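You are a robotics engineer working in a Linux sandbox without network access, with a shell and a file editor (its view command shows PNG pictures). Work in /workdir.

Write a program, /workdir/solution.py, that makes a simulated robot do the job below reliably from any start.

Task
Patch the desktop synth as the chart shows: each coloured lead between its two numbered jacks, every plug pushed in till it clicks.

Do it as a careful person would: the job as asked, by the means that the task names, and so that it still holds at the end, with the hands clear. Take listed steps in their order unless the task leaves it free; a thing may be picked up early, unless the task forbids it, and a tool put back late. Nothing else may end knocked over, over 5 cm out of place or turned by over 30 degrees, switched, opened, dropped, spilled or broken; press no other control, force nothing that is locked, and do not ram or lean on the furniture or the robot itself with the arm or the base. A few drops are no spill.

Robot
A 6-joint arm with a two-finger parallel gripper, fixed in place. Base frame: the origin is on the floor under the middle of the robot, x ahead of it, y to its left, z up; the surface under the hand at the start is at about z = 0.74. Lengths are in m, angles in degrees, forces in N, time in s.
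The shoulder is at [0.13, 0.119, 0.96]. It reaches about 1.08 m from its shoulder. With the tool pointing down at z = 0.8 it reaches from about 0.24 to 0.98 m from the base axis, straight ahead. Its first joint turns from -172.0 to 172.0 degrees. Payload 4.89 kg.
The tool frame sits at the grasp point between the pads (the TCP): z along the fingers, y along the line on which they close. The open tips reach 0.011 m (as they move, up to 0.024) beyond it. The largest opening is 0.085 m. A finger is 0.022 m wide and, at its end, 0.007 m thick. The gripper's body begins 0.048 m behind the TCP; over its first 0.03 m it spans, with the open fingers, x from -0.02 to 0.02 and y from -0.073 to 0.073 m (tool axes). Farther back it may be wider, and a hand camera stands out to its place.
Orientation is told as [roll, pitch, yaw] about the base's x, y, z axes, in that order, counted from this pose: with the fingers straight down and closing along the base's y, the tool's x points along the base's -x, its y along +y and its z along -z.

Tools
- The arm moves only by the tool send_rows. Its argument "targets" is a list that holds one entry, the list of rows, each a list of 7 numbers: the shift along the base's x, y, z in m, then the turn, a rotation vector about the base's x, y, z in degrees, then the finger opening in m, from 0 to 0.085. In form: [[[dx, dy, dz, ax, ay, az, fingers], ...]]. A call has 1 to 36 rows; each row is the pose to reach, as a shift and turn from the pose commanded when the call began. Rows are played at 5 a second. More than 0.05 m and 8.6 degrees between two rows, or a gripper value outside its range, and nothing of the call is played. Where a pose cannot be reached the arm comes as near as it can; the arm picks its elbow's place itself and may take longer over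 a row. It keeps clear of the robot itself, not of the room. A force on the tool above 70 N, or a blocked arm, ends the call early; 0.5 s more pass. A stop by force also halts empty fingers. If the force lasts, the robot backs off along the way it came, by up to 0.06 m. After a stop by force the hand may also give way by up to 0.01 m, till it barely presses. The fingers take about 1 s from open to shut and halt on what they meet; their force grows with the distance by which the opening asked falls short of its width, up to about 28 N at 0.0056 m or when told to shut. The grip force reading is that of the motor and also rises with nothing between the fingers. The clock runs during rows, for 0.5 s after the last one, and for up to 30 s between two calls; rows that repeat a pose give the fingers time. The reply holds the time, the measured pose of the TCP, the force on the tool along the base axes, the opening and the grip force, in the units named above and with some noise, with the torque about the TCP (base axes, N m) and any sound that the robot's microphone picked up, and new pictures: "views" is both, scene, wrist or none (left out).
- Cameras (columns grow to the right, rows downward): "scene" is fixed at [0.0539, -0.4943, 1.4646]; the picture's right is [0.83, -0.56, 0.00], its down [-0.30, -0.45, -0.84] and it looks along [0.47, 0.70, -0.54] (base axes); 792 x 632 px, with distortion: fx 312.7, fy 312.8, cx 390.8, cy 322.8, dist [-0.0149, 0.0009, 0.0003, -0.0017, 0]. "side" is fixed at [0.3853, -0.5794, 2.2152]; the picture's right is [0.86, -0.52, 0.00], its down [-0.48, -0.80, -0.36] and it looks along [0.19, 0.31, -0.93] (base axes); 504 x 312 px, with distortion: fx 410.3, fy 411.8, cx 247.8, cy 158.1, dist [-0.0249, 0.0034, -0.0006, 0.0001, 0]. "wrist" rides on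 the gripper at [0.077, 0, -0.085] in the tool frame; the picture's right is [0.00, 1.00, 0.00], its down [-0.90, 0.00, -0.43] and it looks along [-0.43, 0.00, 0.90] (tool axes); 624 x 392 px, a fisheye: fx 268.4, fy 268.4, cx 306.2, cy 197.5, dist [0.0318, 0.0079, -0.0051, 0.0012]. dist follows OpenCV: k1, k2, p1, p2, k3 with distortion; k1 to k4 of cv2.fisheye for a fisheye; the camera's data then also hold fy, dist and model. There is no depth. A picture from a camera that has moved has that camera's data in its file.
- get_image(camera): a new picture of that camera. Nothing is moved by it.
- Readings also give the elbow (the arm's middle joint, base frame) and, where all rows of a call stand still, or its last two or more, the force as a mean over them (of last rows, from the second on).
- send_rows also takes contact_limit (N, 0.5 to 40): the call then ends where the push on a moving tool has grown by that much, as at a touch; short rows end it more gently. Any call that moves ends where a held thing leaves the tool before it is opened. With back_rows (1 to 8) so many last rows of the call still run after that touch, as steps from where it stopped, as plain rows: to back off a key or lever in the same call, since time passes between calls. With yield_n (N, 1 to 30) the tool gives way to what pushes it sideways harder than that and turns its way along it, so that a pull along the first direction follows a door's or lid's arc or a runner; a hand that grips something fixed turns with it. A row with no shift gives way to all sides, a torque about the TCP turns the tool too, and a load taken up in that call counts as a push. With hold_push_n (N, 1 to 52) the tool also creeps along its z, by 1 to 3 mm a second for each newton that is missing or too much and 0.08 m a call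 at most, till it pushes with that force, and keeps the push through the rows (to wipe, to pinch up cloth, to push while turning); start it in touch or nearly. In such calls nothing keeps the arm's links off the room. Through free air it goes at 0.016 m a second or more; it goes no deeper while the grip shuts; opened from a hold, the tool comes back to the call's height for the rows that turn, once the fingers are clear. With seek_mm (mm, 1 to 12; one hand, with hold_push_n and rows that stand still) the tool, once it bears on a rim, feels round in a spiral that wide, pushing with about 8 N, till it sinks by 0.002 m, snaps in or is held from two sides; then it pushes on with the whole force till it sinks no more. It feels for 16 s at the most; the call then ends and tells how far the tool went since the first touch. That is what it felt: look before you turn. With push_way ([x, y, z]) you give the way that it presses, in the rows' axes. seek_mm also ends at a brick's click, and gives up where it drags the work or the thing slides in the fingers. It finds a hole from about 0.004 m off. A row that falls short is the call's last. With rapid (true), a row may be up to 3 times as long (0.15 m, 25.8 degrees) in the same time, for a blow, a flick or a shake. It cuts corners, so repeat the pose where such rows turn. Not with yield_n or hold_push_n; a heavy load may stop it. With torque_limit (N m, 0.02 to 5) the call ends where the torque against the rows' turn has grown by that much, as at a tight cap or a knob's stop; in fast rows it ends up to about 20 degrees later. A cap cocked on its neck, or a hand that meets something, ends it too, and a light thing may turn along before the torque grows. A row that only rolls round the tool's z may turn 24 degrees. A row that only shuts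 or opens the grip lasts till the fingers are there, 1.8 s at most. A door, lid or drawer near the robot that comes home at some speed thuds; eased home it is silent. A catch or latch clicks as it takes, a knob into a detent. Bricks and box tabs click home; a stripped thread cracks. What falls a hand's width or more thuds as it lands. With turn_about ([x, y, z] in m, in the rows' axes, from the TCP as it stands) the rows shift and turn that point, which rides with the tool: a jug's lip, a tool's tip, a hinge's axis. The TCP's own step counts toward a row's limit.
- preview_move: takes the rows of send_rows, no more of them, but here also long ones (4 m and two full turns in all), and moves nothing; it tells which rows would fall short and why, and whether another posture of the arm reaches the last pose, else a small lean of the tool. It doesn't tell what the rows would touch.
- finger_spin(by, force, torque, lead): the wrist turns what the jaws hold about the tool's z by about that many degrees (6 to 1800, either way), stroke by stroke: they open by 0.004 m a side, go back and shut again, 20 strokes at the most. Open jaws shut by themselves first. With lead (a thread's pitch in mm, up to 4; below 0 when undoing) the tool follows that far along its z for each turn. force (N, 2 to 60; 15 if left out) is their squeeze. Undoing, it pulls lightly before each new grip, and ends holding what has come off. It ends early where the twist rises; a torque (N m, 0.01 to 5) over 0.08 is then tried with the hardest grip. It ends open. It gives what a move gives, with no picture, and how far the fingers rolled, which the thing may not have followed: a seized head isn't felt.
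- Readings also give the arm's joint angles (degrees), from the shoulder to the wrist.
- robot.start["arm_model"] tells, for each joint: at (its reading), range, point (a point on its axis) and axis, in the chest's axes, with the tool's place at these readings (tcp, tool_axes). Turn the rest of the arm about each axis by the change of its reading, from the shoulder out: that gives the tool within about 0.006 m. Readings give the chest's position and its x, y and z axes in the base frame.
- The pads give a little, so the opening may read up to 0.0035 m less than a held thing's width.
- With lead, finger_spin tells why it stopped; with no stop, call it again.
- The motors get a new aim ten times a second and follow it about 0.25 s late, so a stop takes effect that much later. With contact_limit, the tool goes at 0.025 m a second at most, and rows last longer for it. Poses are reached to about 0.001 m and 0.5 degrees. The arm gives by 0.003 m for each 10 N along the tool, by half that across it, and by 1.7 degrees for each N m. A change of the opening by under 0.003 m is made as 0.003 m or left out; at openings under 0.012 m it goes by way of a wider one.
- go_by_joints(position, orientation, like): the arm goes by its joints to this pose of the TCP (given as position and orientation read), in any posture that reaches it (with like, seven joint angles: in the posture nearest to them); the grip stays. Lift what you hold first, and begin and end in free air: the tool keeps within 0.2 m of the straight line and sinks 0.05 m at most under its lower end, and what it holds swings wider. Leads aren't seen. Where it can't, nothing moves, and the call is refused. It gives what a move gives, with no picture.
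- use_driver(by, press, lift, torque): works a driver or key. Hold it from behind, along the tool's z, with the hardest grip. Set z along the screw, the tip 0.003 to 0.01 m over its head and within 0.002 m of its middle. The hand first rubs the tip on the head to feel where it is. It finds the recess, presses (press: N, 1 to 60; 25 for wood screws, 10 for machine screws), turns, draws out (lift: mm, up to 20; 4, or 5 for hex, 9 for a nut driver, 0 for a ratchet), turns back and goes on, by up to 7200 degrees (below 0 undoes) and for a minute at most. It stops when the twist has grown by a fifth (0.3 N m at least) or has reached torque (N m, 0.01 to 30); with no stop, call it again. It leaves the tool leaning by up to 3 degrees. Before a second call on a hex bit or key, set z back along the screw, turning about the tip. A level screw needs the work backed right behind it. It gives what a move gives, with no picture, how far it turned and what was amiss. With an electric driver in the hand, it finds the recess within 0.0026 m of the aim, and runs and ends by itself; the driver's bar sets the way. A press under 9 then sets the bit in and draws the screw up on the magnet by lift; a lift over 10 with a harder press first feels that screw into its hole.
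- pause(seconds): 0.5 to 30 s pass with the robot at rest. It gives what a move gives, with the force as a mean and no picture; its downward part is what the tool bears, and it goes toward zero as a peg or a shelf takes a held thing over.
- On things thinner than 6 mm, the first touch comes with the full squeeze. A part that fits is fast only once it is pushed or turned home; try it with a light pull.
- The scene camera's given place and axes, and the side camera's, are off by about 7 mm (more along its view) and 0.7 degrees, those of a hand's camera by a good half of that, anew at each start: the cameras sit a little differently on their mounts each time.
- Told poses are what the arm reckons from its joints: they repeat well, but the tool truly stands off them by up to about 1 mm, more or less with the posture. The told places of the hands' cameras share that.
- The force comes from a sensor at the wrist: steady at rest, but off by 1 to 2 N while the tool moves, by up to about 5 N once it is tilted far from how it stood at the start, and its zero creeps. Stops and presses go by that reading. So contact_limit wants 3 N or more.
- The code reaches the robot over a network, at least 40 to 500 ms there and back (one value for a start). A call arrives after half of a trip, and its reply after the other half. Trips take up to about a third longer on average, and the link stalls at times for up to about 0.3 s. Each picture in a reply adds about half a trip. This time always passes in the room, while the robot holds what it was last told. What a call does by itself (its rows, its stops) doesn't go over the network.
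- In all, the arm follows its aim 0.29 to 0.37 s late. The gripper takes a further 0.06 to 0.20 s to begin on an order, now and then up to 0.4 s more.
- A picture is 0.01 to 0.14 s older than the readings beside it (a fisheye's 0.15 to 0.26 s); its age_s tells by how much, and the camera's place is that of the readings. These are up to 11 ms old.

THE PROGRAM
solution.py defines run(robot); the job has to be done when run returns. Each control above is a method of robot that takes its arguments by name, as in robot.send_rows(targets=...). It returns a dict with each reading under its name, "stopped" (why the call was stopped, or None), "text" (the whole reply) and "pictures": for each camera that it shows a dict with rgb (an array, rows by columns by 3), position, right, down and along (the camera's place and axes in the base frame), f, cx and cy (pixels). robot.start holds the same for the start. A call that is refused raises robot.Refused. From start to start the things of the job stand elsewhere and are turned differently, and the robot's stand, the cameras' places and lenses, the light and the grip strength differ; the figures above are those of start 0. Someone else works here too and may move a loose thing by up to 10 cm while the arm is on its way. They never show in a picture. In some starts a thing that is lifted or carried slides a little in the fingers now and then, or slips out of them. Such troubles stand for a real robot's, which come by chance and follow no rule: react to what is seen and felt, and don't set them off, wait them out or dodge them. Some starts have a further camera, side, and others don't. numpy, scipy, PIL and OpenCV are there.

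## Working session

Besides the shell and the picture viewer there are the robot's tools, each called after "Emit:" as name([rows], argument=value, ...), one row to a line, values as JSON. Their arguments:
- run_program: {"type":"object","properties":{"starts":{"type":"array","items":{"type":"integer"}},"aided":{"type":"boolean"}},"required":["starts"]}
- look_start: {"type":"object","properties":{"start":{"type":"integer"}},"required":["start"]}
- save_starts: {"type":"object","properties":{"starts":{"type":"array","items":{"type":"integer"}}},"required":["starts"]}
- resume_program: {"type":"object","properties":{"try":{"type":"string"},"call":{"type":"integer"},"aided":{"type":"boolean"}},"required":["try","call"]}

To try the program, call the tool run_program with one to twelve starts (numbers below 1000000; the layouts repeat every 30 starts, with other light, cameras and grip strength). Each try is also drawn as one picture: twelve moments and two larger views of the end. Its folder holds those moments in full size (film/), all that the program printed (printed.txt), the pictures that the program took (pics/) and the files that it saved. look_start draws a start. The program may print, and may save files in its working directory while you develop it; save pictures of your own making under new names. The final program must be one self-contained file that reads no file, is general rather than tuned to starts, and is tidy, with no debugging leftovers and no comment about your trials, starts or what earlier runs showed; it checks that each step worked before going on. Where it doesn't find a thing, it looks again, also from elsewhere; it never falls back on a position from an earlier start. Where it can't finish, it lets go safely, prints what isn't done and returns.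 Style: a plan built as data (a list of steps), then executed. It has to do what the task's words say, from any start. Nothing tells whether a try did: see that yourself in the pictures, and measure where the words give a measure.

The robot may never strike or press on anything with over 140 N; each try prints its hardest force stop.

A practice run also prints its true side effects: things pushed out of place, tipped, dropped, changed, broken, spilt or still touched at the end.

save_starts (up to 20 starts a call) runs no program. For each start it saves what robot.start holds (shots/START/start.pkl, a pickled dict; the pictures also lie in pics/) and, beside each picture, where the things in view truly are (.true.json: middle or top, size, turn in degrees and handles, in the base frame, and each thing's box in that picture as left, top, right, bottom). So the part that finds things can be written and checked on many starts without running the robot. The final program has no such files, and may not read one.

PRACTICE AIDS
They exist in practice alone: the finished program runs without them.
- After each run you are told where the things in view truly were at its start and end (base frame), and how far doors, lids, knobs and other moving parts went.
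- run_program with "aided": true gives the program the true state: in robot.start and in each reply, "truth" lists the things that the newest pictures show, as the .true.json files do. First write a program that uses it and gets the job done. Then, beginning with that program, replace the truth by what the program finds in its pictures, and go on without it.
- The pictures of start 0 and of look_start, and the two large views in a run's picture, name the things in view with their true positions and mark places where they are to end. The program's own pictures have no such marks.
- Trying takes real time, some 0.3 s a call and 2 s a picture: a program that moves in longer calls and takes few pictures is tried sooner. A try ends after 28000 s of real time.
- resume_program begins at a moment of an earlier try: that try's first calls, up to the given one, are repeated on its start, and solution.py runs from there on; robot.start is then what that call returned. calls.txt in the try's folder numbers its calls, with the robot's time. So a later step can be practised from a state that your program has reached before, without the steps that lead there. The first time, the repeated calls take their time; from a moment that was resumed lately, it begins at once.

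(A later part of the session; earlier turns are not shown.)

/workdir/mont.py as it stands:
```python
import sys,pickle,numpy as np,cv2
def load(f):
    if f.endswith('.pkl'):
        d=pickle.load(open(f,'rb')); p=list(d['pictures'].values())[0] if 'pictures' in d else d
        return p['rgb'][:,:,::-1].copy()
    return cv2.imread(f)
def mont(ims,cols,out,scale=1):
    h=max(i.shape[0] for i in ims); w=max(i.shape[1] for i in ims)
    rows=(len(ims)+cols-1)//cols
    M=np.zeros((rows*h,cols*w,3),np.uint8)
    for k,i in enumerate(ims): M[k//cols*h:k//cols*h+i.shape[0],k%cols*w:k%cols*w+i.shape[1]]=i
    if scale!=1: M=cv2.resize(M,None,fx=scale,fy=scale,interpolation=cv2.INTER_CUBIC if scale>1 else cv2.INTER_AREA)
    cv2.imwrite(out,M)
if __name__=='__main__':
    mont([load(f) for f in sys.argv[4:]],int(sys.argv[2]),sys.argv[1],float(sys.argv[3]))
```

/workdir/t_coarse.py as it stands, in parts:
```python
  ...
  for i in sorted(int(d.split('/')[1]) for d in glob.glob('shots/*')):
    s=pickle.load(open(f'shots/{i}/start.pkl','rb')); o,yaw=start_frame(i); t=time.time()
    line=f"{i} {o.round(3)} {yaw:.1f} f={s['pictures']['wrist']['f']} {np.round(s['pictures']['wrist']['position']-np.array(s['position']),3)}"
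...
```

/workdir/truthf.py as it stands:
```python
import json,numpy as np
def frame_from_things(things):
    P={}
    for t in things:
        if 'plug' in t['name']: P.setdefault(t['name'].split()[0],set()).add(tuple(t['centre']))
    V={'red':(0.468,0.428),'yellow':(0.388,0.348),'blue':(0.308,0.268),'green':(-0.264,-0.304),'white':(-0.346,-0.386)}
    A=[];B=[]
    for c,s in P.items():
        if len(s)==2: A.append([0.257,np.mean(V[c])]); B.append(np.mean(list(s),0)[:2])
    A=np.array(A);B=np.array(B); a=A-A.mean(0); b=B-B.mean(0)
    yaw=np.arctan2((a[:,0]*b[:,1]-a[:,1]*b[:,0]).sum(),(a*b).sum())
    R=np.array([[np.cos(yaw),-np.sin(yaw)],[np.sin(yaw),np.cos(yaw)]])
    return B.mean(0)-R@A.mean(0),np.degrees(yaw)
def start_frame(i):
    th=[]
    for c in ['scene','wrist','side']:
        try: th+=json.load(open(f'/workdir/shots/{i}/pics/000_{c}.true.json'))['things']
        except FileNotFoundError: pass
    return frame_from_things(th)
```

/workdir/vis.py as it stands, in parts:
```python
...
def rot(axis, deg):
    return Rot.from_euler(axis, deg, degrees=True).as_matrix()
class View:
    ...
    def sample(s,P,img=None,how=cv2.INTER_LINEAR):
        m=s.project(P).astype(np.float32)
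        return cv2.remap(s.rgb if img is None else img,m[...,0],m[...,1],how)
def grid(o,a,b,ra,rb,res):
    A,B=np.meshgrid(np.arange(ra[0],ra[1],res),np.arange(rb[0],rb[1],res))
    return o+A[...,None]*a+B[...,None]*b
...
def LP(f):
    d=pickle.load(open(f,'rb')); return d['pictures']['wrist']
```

```bash
cd /workdir && cat runs/010_start0/log.txt
```

```text
start 43.0 [0.4364, 0.0138, 0.8182] [-0.1, -9.8, 0.1] [-0.4, 0.5, -0.6] -0.07 0.0136 |  |   [0.458, 0.014, 0.801] -89.0 93
--- at 0 0 0.5 0 8 3 46.2 [0.4557, 0.0141, 0.8174] [-0.2, -7.9, 0.0] [-0.44, 0.73, -0.2] -0.05 0.0136 |  |   [0.476, 0.014, 0.799] -90.0 91
seek 53.5 [0.4767, 0.0149, 0.8177] [-1.1, -6.5, -0.5] [-5.92, -0.61, -0.33] -0.09 0.0132 | stopped in row 6: it sank and bears agai |  [0.0073, 0.0007, 0.0008] [0.496, 0.014, 0.8] -90.0 91
   push 0.025 55.3 [0.4775, 0.0147, 0.8179] [-1.2, -6.2, -0.6] [-9.28, 0.0, 1.52] -0.01 0.0132 |  |   [0.497, 0.014, 0.8] -90.0 91
   push 0.03 57.2 [0.4797, 0.0147, 0.818] [-1.1, -5.8, -0.5] [-18.19, 0.37, 3.47] 0.07 0.0132 |  |   [0.499, 0.014, 0.8] -90.0 91
   push 0.033 58.9 [0.4829, 0.015, 0.8177] [-1.2, -5.5, -0.6] [-16.99, -1.73, 3.27] 0.31 0.0132 |  |   [0.502, 0.014, 0.8] -90.0 91
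   push 0.035 60.6 [0.4842, 0.0149, 0.8177] [-1.2, -5.4, -0.6] [-17.9, -0.92, 4.32] 0.26 0.0132 |  |   [0.503, 0.014, 0.8] -90.0 91
   push 0.037 62.1 [0.4869, 0.0147, 0.8176] [-1.2, -5.4, -0.6] [-16.62, -0.89, 3.16] 0.37 0.0128 |  |   [0.506, 0.014, 0.8] -90.0 91
   push 0.039 63.8 [0.4884, 0.0147, 0.8176] [-1.2, -5.4, -0.6] [-17.78, -0.7, 3.29] 0.36 0.0128 |  |   [0.507, 0.014, 0.8] -90.0 91
   push 0.041 65.5 [0.4904, 0.0148, 0.8174] [-1.1, -6.0, -0.7] [-18.83, -1.72, 2.19] -0.69 0.0128 |  | snap  [0.509, 0.014, 0.8] -90.0 91
rest 67.0 [0.4904, 0.0147, 0.8173] [-1.1, -6.2, -0.5] [-0.91, 0.82, -0.32] 0.13 0.0128 |  |   [0.509, 0.014, 0.8] -90.0 91
regrip 72.0 [0.4873, 0.014, 0.8195] [0.0, -10.1, 0.0] [-0.52, 1.04, -0.57] -0.11 0.0132 |  |   [0.509, 0.014, 0.8] -90.0 91
   pull 0.002 73.6 [0.4872, 0.0141, 0.8193] [-0.1, -10.3, -0.1] [6.63, 0.74, -0.65] -0.09 0.0132 |  |   [0.509, 0.014, 0.8] -90.0 91
   pull 0.003 75.2 [0.487, 0.0139, 0.8194] [0.0, -10.2, 0.1] [7.87, 2.09, -1.12] -0.05 0.0132 |  |   [0.509, 0.014, 0.8] -90.0 91
   pull 0.004 76.7 [0.4859, 0.0137, 0.8193] [0.0, -10.4, 0.0] [8.61, 1.43, -0.97] -0.15 0.0132 |  |   [0.508, 0.014, 0.8] -90.0 91
   pull 0.005 78.2 [0.4848, 0.0138, 0.8192] [0.0, -10.4, 0.0] [9.08, 1.36, -0.98] -0.16 0.0132 |  |   [0.507, 0.014, 0.8] -90.0 91
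   pull 0.006 79.7 [0.4838, 0.0139, 0.8194] [0.0, -10.4, 0.0] [8.81, 1.3, -0.93] -0.18 0.0132 |  |   [0.506, 0.014, 0.8] -90.0 91
   pull 0.007 81.2 [0.4825, 0.0137, 0.8194] [0.0, -10.4, 0.0] [8.82, 1.37, -0.85] -0.17 0.0132 |  |   [0.505, 0.014, 0.8] -90.0 91
   out 83.9 [0.4473, 0.0139, 0.8197] [0.0, -10.1, 0.0] [-0.05, 1.12, -0.42] -0.02 0.0132 |  | pop  [0.469, 0.014, 0.8] -90.0 90
--- at 0.002 0 2.5 0 8 3 86.8 [0.4537, 0.0161, 0.8174] [0.0, -12.1, -1.1] [-1.42, 1.06, -0.53] -0.23 0.0132 |  |   [0.476, 0.016, 0.799] -90.0 92
seek 96.8 [0.4754, 0.0142, 0.8196] [-0.4, -9.7, -0.2] [-6.49, -0.3, 0.41] -0.12 0.0128 | stopped in row 6: it sank and bears agai |  [0.0102, -0.0012, 0.002] [0.497, 0.014, 0.8] -90.0 90
   push 0.025 98.5 [0.4758, 0.0143, 0.8198] [-0.4, -9.4, -0.3] [-11.75, 0.36, 2.27] -0.16 0.0128 |  |   [0.497, 0.014, 0.8] -90.0 90
   push 0.03 100.4 [0.4809, 0.0145, 0.8196] [-0.4, -9.3, -0.4] [-10.15, -0.03, 0.74] 0.03 0.0128 |  |   [0.502, 0.014, 0.8] -90.0 90
   push 0.033 102.1 [0.4844, 0.0146, 0.8196] [-0.4, -9.4, -0.3] [-9.95, 0.3, 1.37] -0.04 0.0128 |  |   [0.506, 0.014, 0.8] -90.0 90
   push 0.035 103.8 [0.4866, 0.0146, 0.8197] [-0.4, -9.4, -0.3] [-9.75, 0.51, 1.15] -0.02 0.0128 |  |   [0.508, 0.014, 0.8] -90.0 90
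   push 0.037 105.3 [0.488, 0.0144, 0.8197] [-0.4, -9.3, -0.3] [-9.97, 0.16, 1.78] -0.01 0.0128 |  | snap  [0.51, 0.014, 0.8] -90.0 90
rest 106.8 [0.4879, 0.0144, 0.8195] [-0.4, -9.6, -0.3] [-1.49, 0.67, -0.41] -0.03 0.0128 |  |   [0.51, 0.014, 0.8] -90.0 91
regrip 111.8 [0.4878, 0.0142, 0.8196] [0.0, -9.9, 0.1] [-0.62, 0.6, -0.9] -0.1 0.0132 |  |   [0.51, 0.014, 0.8] -90.0 91
   out 114.9 [0.448, 0.0141, 0.8193] [0.0, -9.9, 0.2] [-0.38, 0.97, -0.37] -0.05 0.0132 |  | pop  [0.469, 0.014, 0.8] -90.0 90
--- at -0.001 -0.0015 0 2 8 3 117.9 [0.4548, 0.0111, 0.8172] [0.0, -9.8, 2.0] [-0.49, 1.29, -0.26] -0.05 0.0128 |  |   [0.476, 0.012, 0.797] -88.0 90
seek 122.9 [0.4689, 0.0123, 0.8191] [0.0, -9.3, 1.8] [-5.62, 0.84, 1.23] -0.04 0.0128 | stopped in row 6: it sank and bears agai |  [0.0111, 0.001, 0.0019] [0.49, 0.013, 0.8] -88.0 91
   push 0.025 125.3 [0.4754, 0.0126, 0.8196] [0.1, -8.6, 1.7] [-13.83, 2.52, 2.9] 0.07 0.0128 |  |   [0.496, 0.014, 0.8] -88.0 91
   push 0.03 127.2 [0.4773, 0.013, 0.8195] [0.1, -8.2, 1.6] [-23.11, 2.7, 4.19] 0.24 0.0128 |  |   [0.498, 0.014, 0.8] -88.0 91
   push 0.033 128.9 [0.4788, 0.0131, 0.8194] [0.2, -7.8, 1.6] [-28.67, 3.49, 4.85] 0.4 0.0132 |  |   [0.499, 0.014, 0.8] -88.0 91
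   push 0.035 130.6 [0.4797, 0.0131, 0.8191] [0.2, -7.6, 1.6] [-30.23, 3.23, 5.34] 0.48 0.0132 |  |   [0.499, 0.014, 0.8] -88.0 91
   push 0.037 132.3 [0.4841, 0.0131, 0.8186] [0.1, -7.9, 1.6] [-23.05, 2.37, 3.64] 0.29 0.0128 |  |   [0.5, 0.014, 0.8] -88.0 91
   push 0.039 134.0 [0.4871, 0.0134, 0.8187] [0.2, -7.8, 1.5] [-23.58, 3.24, 2.7] 0.44 0.0132 |  |   [0.502, 0.014, 0.8] -89.0 91
   push 0.041 135.7 [0.4885, 0.0132, 0.8187] [0.2, -7.8, 1.5] [-21.94, 3.76, 1.97] 0.46 0.0132 |  |   [0.504, 0.014, 0.8] -89.0 91
rest 137.2 [0.4882, 0.0132, 0.8186] [0.3, -8.7, 1.4] [-1.21, 5.37, -0.76] 0.15 0.0132 |  |   [0.504, 0.014, 0.8] -89.0 91
regrip 142.6 [0.4876, 0.0141, 0.8196] [0.2, -9.8, 0.2] [-0.12, 0.8, -0.6] -0.02 0.0128 |  |   [0.504, 0.014, 0.8] -90.0 90
   out 145.6 [0.4474, 0.0137, 0.8197] [0.1, -9.8, 0.2] [-0.83, 0.65, -0.5] -0.11 0.0128 |  |   [0.464, 0.014, 0.8] -90.0 90
--- at 0 0.001 -2 0 8 3 148.6 [0.4599, 0.0138, 0.8228] [0.2, -8.0, 0.2] [-1.13, 0.49, -0.97] -0.16 0.0128 |  |   [0.476, 0.014, 0.803] -90.0 88
seek 159.0 [0.4794, 0.0139, 0.8213] [-0.5, -7.3, 0.5] [-6.37, 0.91, -0.47] -0.18 0.0128 | stopped in row 6: it sank and bears agai |  [0.0066, 0.0001, -0.0003] [0.495, 0.014, 0.801] -90.0 88
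   push 0.025 160.9 [0.4818, 0.0143, 0.8208] [-0.5, -6.9, 0.3] [-12.06, 1.57, 0.37] -0.08 0.0128 |  |   [0.497, 0.014, 0.801] -90.0 88
   push 0.03 162.8 [0.4845, 0.0142, 0.8208] [-0.5, -6.5, 0.3] [-18.96, 0.63, 0.75] 0.1 0.0128 |  |   [0.499, 0.014, 0.8] -90.0 89
   push 0.033 164.6 [0.4893, 0.0141, 0.8205] [-0.5, -6.7, 0.3] [-11.98, 0.96, -0.74] 0.14 0.0128 |  |   [0.504, 0.014, 0.8] -90.0 89
   push 0.035 166.2 [0.4912, 0.0142, 0.8203] [-0.4, -6.8, 0.2] [-12.84, 1.64, -0.89] 0.0 0.0128 |  |   [0.506, 0.014, 0.8] -90.0 89
   push 0.037 167.9 [0.4914, 0.0143, 0.8203] [-0.4, -6.8, 0.0] [-18.58, 1.53, 0.21] -0.08 0.0128 |  |   [0.506, 0.014, 0.8] -90.0 89
   push 0.039 169.6 [0.4914, 0.0143, 0.8202] [-0.4, -6.9, 0.0] [-23.63, 0.22, 0.9] -0.24 0.0128 |  |   [0.507, 0.014, 0.8] -90.0 89
   push 0.041 171.3 [0.4926, 0.0145, 0.8203] [-0.4, -7.3, -0.2] [-27.25, 1.12, 1.16] -0.5 0.0128 |  |   [0.508, 0.014, 0.8] -90.0 90
rest 172.8 [0.4926, 0.0144, 0.8202] [-0.5, -7.4, 0.1] [-2.42, 1.36, -3.69] -0.2 0.0128 |  |   [0.508, 0.014, 0.8] -90.0 90
regrip 178.2 [0.4872, 0.0138, 0.8205] [0.0, -9.9, 0.0] [-0.89, 1.13, -0.98] -0.15 0.0128 |  |   [0.508, 0.014, 0.8] -90.0 90
   out 181.2 [0.4474, 0.0142, 0.8198] [0.0, -9.9, 0.0] [-0.78, 0.93, -0.43] -0.06 0.0128 |  |   [0.468, 0.014, 0.8] -90.0 90
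--- at 0.001 0 0 0 0 0 184.2 [0.4555, 0.0147, 0.8197] [0.0, -9.9, 0.0] [-1.09, 0.86, -0.43] -0.16 0.0128 |  |   [0.476, 0.015, 0.8] -90.0 90
   firm 0.004 185.9 [0.4594, 0.0151, 0.8197] [0.0, -9.9, 0.0] [-0.79, 0.92, -0.69] -0.15 0.0128 |  |   [0.48, 0.015, 0.8] -90.0 90
   firm 0.005 187.4 [0.4607, 0.0152, 0.8196] [0.0, -9.9, 0.0] [-0.58, 1.13, -0.96] -0.07 0.0128 |  |   [0.481, 0.015, 0.8] -90.0 90
   firm 0.006 188.9 [0.4615, 0.0145, 0.8197] [0.0, -9.9, 0.0] [-0.65, 1.05, -0.47] -0.08 0.0128 |  |   [0.482, 0.015, 0.8] -90.0 90
   firm 0.007 190.4 [0.4628, 0.0144, 0.8203] [-0.1, -10.0, -0.1] [-1.29, -0.54, 0.0] -0.13 0.0128 |  |   [0.483, 0.015, 0.8] -90.0 90
   push 0.025 193.6 [0.4776, 0.0145, 0.8204] [-0.1, -9.6, -0.3] [-10.04, -1.44, 2.27] -0.07 0.0128 |  |   [0.498, 0.015, 0.8] -90.0 90
   push 0.03 195.6 [0.4824, 0.0146, 0.8193] [-0.1, -9.2, -0.2] [-12.59, -1.7, 2.09] 0.13 0.0128 |  |   [0.502, 0.015, 0.8] -90.0 91
   push 0.033 197.2 [0.4839, 0.0146, 0.8193] [-0.1, -9.0, -0.3] [-15.32, -2.33, 3.08] 0.23 0.0128 |  |   [0.504, 0.015, 0.8] -90.0 91
   push 0.035 198.9 [0.4854, 0.0147, 0.8192] [-0.1, -8.9, -0.3] [-16.12, -3.04, 3.26] 0.28 0.0128 |  |   [0.505, 0.015, 0.8] -90.0 91
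   push 0.037 200.4 [0.4871, 0.0147, 0.8191] [-0.1, -8.8, -0.2] [-17.02, -1.21, 3.94] 0.3 0.0128 |  |   [0.507, 0.015, 0.8] -90.0 91
   push 0.039 202.1 [0.4889, 0.0146, 0.8193] [-0.1, -8.8, -0.2] [-16.63, -1.39, 3.63] 0.31 0.0128 |  |   [0.509, 0.015, 0.8] -90.0 91
   push 0.041 203.8 [0.4909, 0.0146, 0.8192] [-0.1, -9.0, -0.2] [-18.28, -1.58, 2.81] 0.13 0.0128 |  | snap  [0.511, 0.015, 0.8] -90.0 91
rest 205.2 [0.4907, 0.0145, 0.819] [0.0, -9.4, -0.1] [-1.0, -1.66, -0.96] 0.08 0.0128 |  |   [0.511, 0.015, 0.8] -90.0 91
regrip 210.5 [0.4878, 0.0143, 0.8201] [0.1, -10.1, -0.1] [-0.87, 1.79, -1.04] -0.11 0.0128 |  |   [0.511, 0.014, 0.8] -89.0 91
   out 213.5 [0.4477, 0.0144, 0.8199] [0.0, -9.8, 0.0] [-0.47, 0.82, -0.73] -0.07 0.0128 |  | pop  [0.47, 0.015, 0.8] -90.0 90
--- at 0 0.0015 0 0 0 0 216.5 [0.454, 0.0138, 0.8212] [0.0, -9.8, 0.0] [-0.74, 0.54, -0.92] -0.12 0.0128 |  |   [0.477, 0.014, 0.801] -90.0 90
   firm 0.004 218.2 [0.4574, 0.0141, 0.8217] [0.0, -9.8, 0.0] [-1.63, 1.03, -1.25] -0.26 0.0128 |  |   [0.48, 0.014, 0.802] -90.0 90
   firm 0.005 219.6 [0.4585, 0.0146, 0.8217] [0.0, -9.7, 0.0] [-1.74, 0.43, -1.44] -0.11 0.0128 |  |   [0.481, 0.015, 0.801] -90.0 90
   firm 0.006 221.1 [0.4589, 0.0141, 0.8213] [0.1, -9.7, 0.1] [-2.83, 1.13, -1.49] -0.06 0.0128 |  |   [0.482, 0.014, 0.801] -90.0 90
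   firm 0.007 222.6 [0.4602, 0.0142, 0.8206] [0.0, -9.6, 0.0] [-2.72, 0.48, -2.19] -0.05 0.0128 |  |   [0.483, 0.014, 0.8] -90.0 90
   push 0.025 225.9 [0.4745, 0.0141, 0.8214] [0.1, -9.5, 0.0] [-12.78, 0.68, 1.48] -0.1 0.0128 |  |   [0.497, 0.014, 0.801] -90.0 89
   push 0.03 227.8 [0.4814, 0.0143, 0.8211] [0.1, -9.4, 0.0] [-10.89, 0.54, -0.11] -0.02 0.0128 |  |   [0.504, 0.014, 0.8] -90.0 89
   push 0.033 229.5 [0.4832, 0.0143, 0.8212] [0.0, -9.2, -0.1] [-10.46, 0.37, -2.13] 0.11 0.0128 |  |   [0.506, 0.015, 0.8] -90.0 89
   push 0.035 231.2 [0.4856, 0.0144, 0.8209] [0.1, -9.2, 0.0] [-11.06, 1.55, -1.69] 0.08 0.0128 |  |   [0.508, 0.014, 0.8] -90.0 89
   push 0.037 232.7 [0.4876, 0.0144, 0.8211] [0.0, -9.3, 0.0] [-10.41, 0.83, -1.24] 0.07 0.0128 |  | snap  [0.51, 0.014, 0.8] -90.0 89
rest 234.2 [0.4875, 0.0143, 0.8209] [0.0, -9.5, 0.0] [-1.78, 0.55, -3.74] 0.03 0.0128 |  |   [0.51, 0.014, 0.8] -90.0 90
regrip 239.2 [0.4878, 0.0143, 0.8199] [0.1, -10.1, 0.0] [-0.45, 0.54, -0.62] -0.04 0.0128 |  |   [0.51, 0.014, 0.8] -90.0 90
   out 242.3 [0.4467, 0.014, 0.8198] [0.1, -10.0, 0.0] [-0.61, 0.78, -0.95] -0.08 0.0128 |  | pop  [0.469, 0.014, 0.8] -90.0 90
```

```bash
cd /workdir && cat > t_top.py <<'E'
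from vis import *
from truthf import *
from mont import mont
ims=[]
for i in range(30):
    s=pickle.load(open(f'shots/{i}/start.pkl','rb')); o,yaw=start_frame(i); S=rot('z',yaw)
    v=View(s['pictures']['side'] if 'side' in s['pictures'] else s['pictures']['scene'])
    P=grid(np.r_[o,0.745],-S[:,1],-S[:,0],(-0.7,0.6),(-0.5,0.3),0.004)
    im=v.sample(P)[:,:,::-1].copy(); cv2.putText(im,str(i)+('s' if 'side' in s['pictures'] else ''),(3,14),0,0.5,(0,255,0),1)
    ims.append(im)
mont(ims,5,'v/a.png')
E
python3 t_top.py
```

```text
(no output)
```

View /workdir/v/a.png

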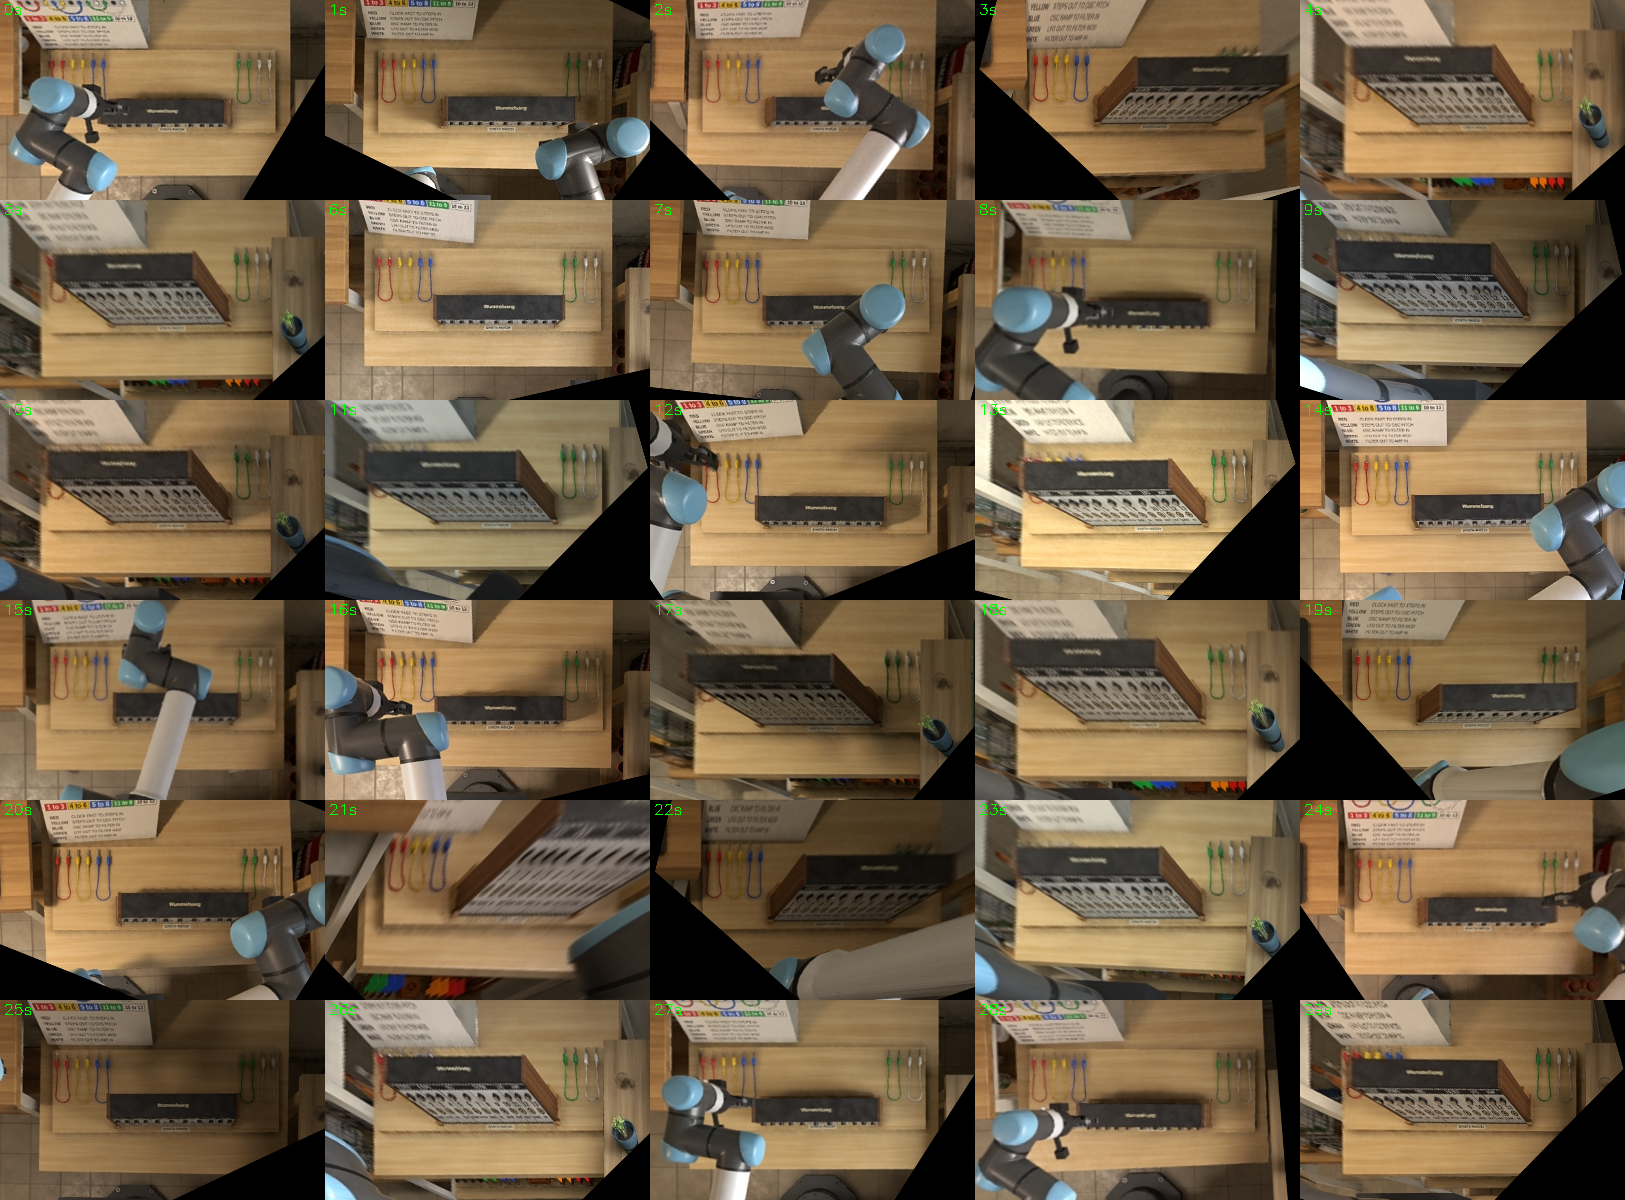

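```bash
cd /workdir && ls runs/010_start0 runs/010_start0/pics | head -50; cat runs/010_start0/printed.txt | tail -5; python3 mont.py v/a.png 2 1 shots/4/pics/000_side.png shots/17/pics/000_side.png shots/3/pics/000_scene.png shots/19/pics/000_scene.png
```

```text
runs/010_start0:
a0.pkl
a1.pkl
a2.pkl
a3.pkl
a4.pkl
a5.pkl
b0.pkl
b1.pkl
b2.pkl
b3.pkl
b4.pkl
b5.pkl
c0.pkl
c1.pkl
c2.pkl
c3.pkl
c4.pkl
c5.pkl
calls.txt
film
film.png
log.txt
pics
printed.txt
solution.py

runs/010_start0/pics:
042_side.json
042_side.png
044_wrist.json
044_wrist.png
058_wrist.json
058_wrist.png
059_wrist.json
059_wrist.png
071_wrist.json
071_wrist.png
083_wrist.json
083_wrist.png
084_wrist.json
084_wrist.png
088_wrist.json
088_wrist.png
102_wrist.json
102_wrist.png
103_wrist.json
103_wrist.png
107_wrist.json
107_wrist.png
```

View /workdir/v/a.png

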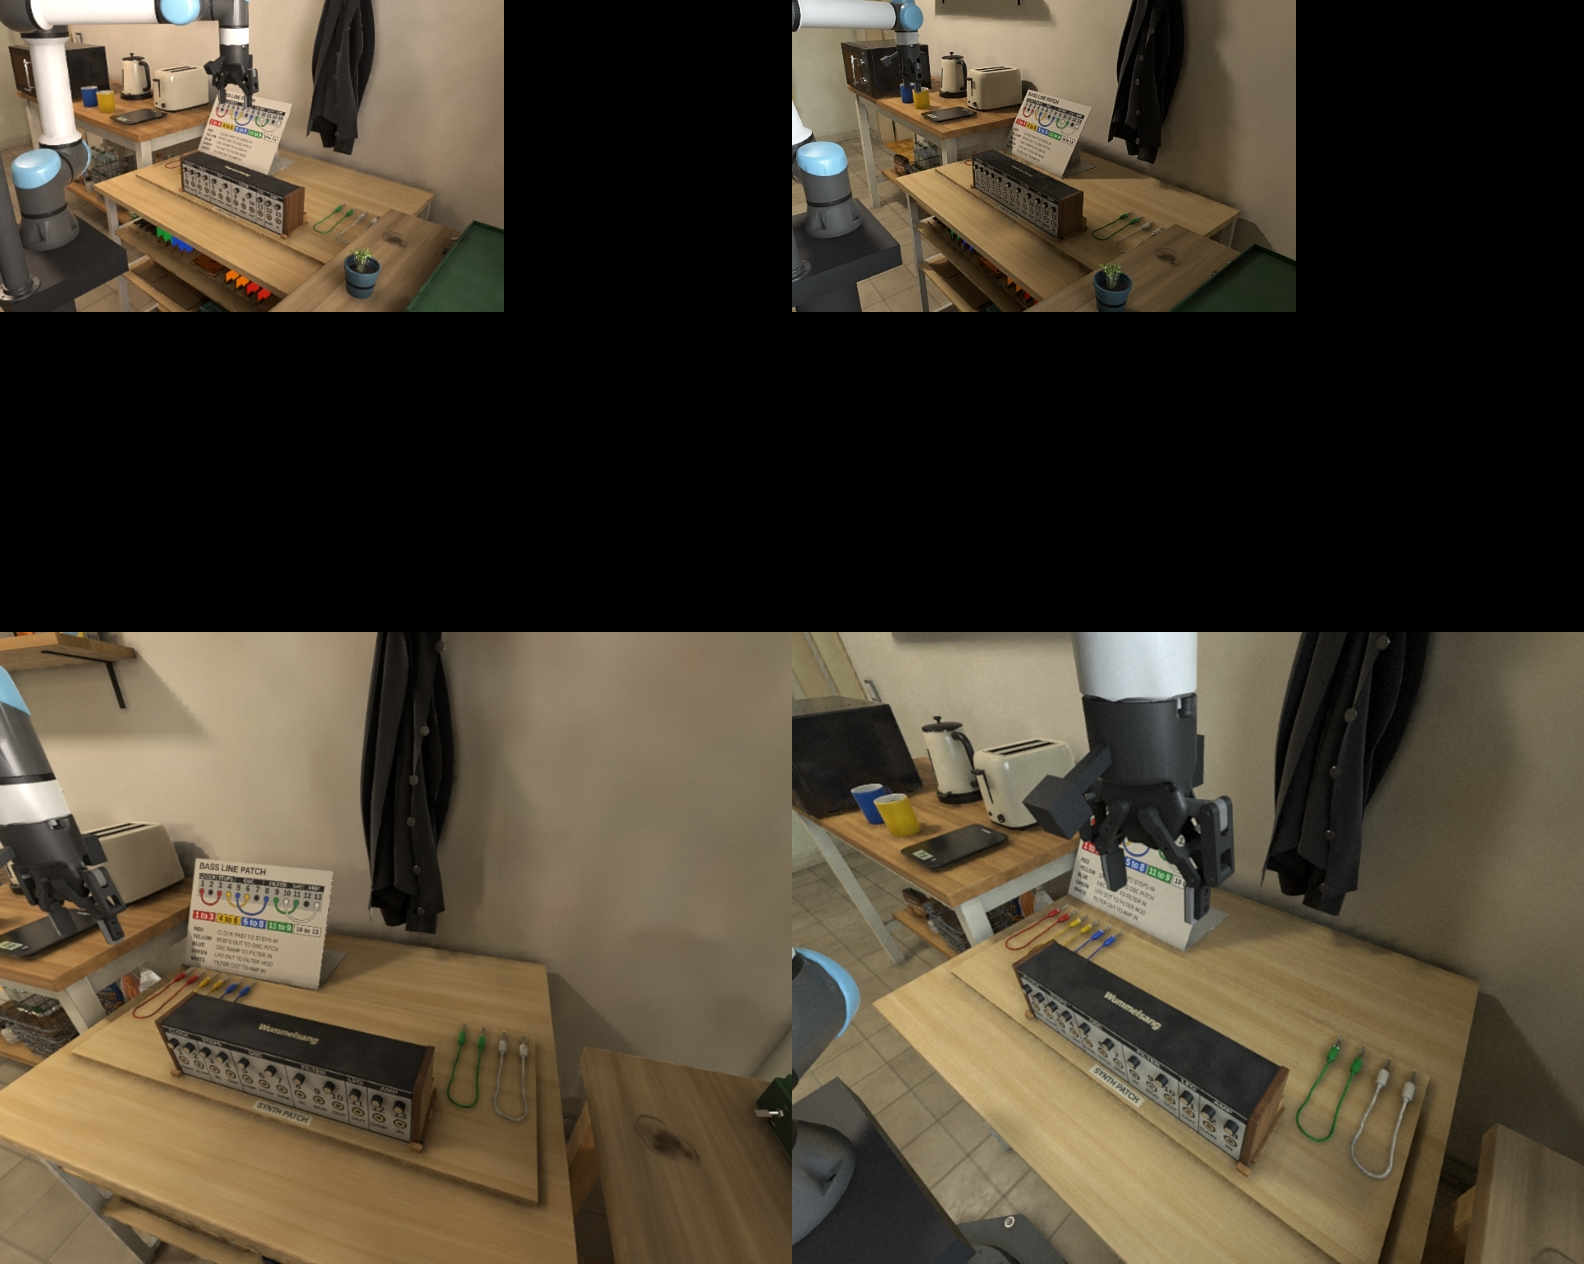

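```bash
mkdir -p /workdir/src && cd /workdir/src && cat > 1_head.py <<'E'
"""Patch the desktop synth as its chart shows.

Places on the bench are told in the synth's frame: the origin is the middle jack, u points into
the panel, v to the left along it and h up.  A hand pose is [x, y, z, yaw, tilt, roll] of the spot
between the fingertips where a plug is held.  Lengths are in metres and angles in degrees.
"""
from dataclasses import dataclass

import cv2
import numpy as np
from scipy.optimize import least_squares
from scipy.spatial.transform import Rotation

UP = np.array([0.0, 0.0, 1.0])
FINGERS_DOWN = np.diag([-1.0, 1.0, -1.0])

# The synth and its board.
JACKS = 13
PITCH = 0.034
JACK_RINGS = [(0.0036, 0.1), (0.0079, 0.8), (0.0105, 0.2), (0.0125, 1.0)]  # radius, brightness
TABLE_Z = 0.74
TABLE_H, BOARD_H, TOP_H = -0.060, -0.045, 0.087
SYNTH_U, SYNTH_V = (-0.011, 0.080), (-0.236, 0.236)
BOARD_U, BOARD_V = (-0.040, 0.305), (-0.412, 0.495)

# A plug, measured along its axis from the spot where it is held.
RADIUS = 0.007
COLLAR = 0.022
TIP = COLLAR + 0.030
COLOURS = ("red", "yellow", "blue", "green", "white")

# The hand.
HOLD_DEPTH = 0.020  # from the TCP to the held plug's axis
TILT = 10.0  # leaning back keeps the fingers off the knobs
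TRAVEL_H = 0.15
OPEN, AJAR, SHUT = 0.028, 0.022, 0.0


class Failed(Exception):
    """A step cannot be done."""


class Lost(Exception):
    """The plug has left the fingers."""


def turn(axis, degrees):
    return Rotation.from_euler(axis, degrees, degrees=True).as_matrix()


def wrap(angle, middle=0.0):
    return (angle - middle + 180.0) % 360.0 - 180.0 + middle


def direction(yaw, rise=0.0):
    yaw, rise = np.radians(yaw), np.radians(rise)
    return np.array([np.cos(yaw) * np.cos(rise), np.sin(yaw) * np.cos(rise), np.sin(rise)])


def bearing(vector):
    return np.degrees(np.arctan2(vector[1], vector[0]))


E
cat > 2_arm.py <<'E'
# ---------------------------------------------------------------- the arm

def tool_frame(pose):
    """The TCP's place and axes at a hand pose."""
    axes = turn("ZYX", [pose[3], -pose[4], pose[5]]) @ FINGERS_DOWN
    return pose[:3] - HOLD_DEPTH * axes[:, 2], axes


class Arm:
    """Moves the hand through poses and keeps track of the pose last commanded."""

    def __init__(self, robot):
        self.robot = robot
        self.reply = robot.start
        self.opening = min(robot.start["width"], 0.085)
        self.aim = self.pose

    @property
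    def pose(self):
        rotation = Rotation.from_euler("xyz", self.reply["orientation"], degrees=True)
        yaw, pitch, roll = rotation.as_euler("ZYX", degrees=True)
        joints = self.reply["joint angles"]
        place = self.reply["position"] + HOLD_DEPTH * rotation.apply(-UP)
        return np.r_[place, wrap(yaw, joints[0] - joints[-1]), -pitch, roll]

    @property
    def force(self):
        return np.array(self.reply.get("mean force", self.reply["wrist_force"]))

    @property
    def holds_plug(self):
        return self.opening == SHUT and 0.0105 < self.reply["width"] < 0.0165

    def heard(self, sound):
        return sound in str(self.reply.get("heard", ""))

    def rows(self, poses):
        start, start_axes = tool_frame(self.aim)
        rows = []
        for place, axes in map(tool_frame, poses):
            spin = Rotation.from_matrix(axes @ start_axes.T).as_rotvec(degrees=True)
            rows.append([*map(float, place - start), *map(float, spin), float(self.opening)])
        return [rows]

    def reaches(self, *way):
        reply = self.robot.preview_move(targets=self.rows(way))
        return "fall short" not in reply["text"]

    def move(self, *way, opening=None, step=0.045, ease=1, rest=0, loaded=False, **options):
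        """Go through the poses, and tell whether the hand got to the end unhindered."""
        if opening is not None:
            self.opening = opening
        poses = [self.aim]
        for goal in way:
            start, change = poses[-1], goal - poses[-1]
            spin = np.linalg.norm(change[3:])
            length = np.linalg.norm(change[:3]) + HOLD_DEPTH * np.radians(spin)
            count = int(np.ceil(max(length / step, spin / 7.5, 1)))
            poses += [start + change * k / count for k in range(1, count + 1)]
        padded = [poses[0]] * (ease - 1) + poses[1:] + [poses[-1]] * (ease - 1 + rest)
        poses = [np.mean(padded[k:k + ease], axis=0) for k in range(len(padded) - ease + 1)]
        views = options.pop("views", "none")
        while poses:
            count = 1
            while count < min(36, len(poses)) and abs(poses[count][3] - self.aim[3]) < 150:
                count += 1
            part, poses = poses[:count], poses[count:]
            self.reply = self.robot.send_rows(
                targets=self.rows(part), views="none" if poses else views, **options)
            if self.reply["stopped"] or "out of reach" in self.reply["text"]:
                self.aim = self.pose
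                return False
            self.aim = part[-1]
        if rest and not loaded:
            self.aim = (self.aim + self.pose) / 2
        return True

    def grip(self, opening, **options):
        return self.move(self.aim, opening=opening, rest=2, **options)


E
python3 - <<'E'
import sys; sys.path.insert(0,'/workdir')
from truthf import *
for i in range(30):
    o,y=start_frame(i); c,s=np.cos(np.radians(y)),np.sin(np.radians(y))
    f=lambda u,v: np.hypot(o[0]+c*u-s*v-0.06,o[1]+s*u+c*v)
    print(i,o.round(3),round(y,1),'red free wrist r %.3f'%f(-0.115,-0.05+0.042),' jack r min %.3f'%min(f(-0.057-0.042,v) for v in np.arange(-6,7)*0.034))
E
```

```text
0 [ 0.512 -0.19 ] 0.0 red free wrist r 0.391  jack r min 0.353
1 [ 0.434 -0.263] 1.0 red free wrist r 0.376  jack r min 0.278
2 [ 0.48 -0.26] 1.2 red free wrist r 0.408  jack r min 0.322
3 [ 0.546 -0.201] -1.1 red free wrist r 0.424  jack r min 0.391
4 [ 0.541 -0.213] 0.0 red free wrist r 0.428  jack r min 0.382
5 [ 0.6  -0.21] -0.1 red free wrist r 0.478  jack r min 0.442
6 [ 0.581 -0.149] 0.1 red free wrist r 0.436  jack r min 0.422
7 [ 0.534 -0.244] 2.7 red free wrist r 0.442  jack r min 0.368
8 [ 0.497 -0.244] 1.6 red free wrist r 0.411  jack r min 0.335
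9 [ 0.428 -0.134] 0.5 red free wrist r 0.291  jack r min 0.267
10 [ 0.449 -0.206] 0.3 red free wrist r 0.348  jack r min 0.289
11 [ 0.347 -0.329] -45.1 red free wrist r 0.323  jack r min 0.337
12 [ 0.422 -0.304] -0.3 red free wrist r 0.397  jack r min 0.282
13 [ 0.529 -0.309] 1.6 red free wrist r 0.477  jack r min 0.380
14 [ 0.542 -0.204] 0.3 red free wrist r 0.424  jack r min 0.382
15 [ 0.499 -0.161] -0.3 red free wrist r 0.365  jack r min 0.341
16 [ 0.435 -0.109] 0.7 red free wrist r 0.286  jack r min 0.275
17 [ 0.546 -0.191] 0.2 red free wrist r 0.421  jack r min 0.387
18 [ 0.462 -0.24 ] 0.0 red free wrist r 0.379  jack r min 0.305
19 [ 0.438 -0.204] 0.2 red free wrist r 0.338  jack r min 0.278
20 [ 0.438 -0.285] -2.1 red free wrist r 0.391  jack r min 0.297
21 [ 0.592 -0.155] 1.6 red free wrist r 0.450  jack r min 0.429
22 [ 0.437 -0.19 ] 0.5 red free wrist r 0.329  jack r min 0.276
23 [ 0.439 -0.14 ] 2.8 red free wrist r 0.306  jack r min 0.273
24 [ 0.462 -0.14 ] 0.0 red free wrist r 0.323  jack r min 0.303
25 [ 0.453 -0.311] 1.0 red free wrist r 0.424  jack r min 0.310
26 [ 0.503 -0.196] -0.4 red free wrist r 0.386  jack r min 0.346
27 [ 0.499 -0.147] 0.3 red free wrist r 0.359  jack r min 0.339
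28 [ 0.535 -0.301] -2.8 red free wrist r 0.471  jack r min 0.397
29 [ 0.453 -0.24 ] -0.7 red free wrist r 0.371  jack r min 0.298
```

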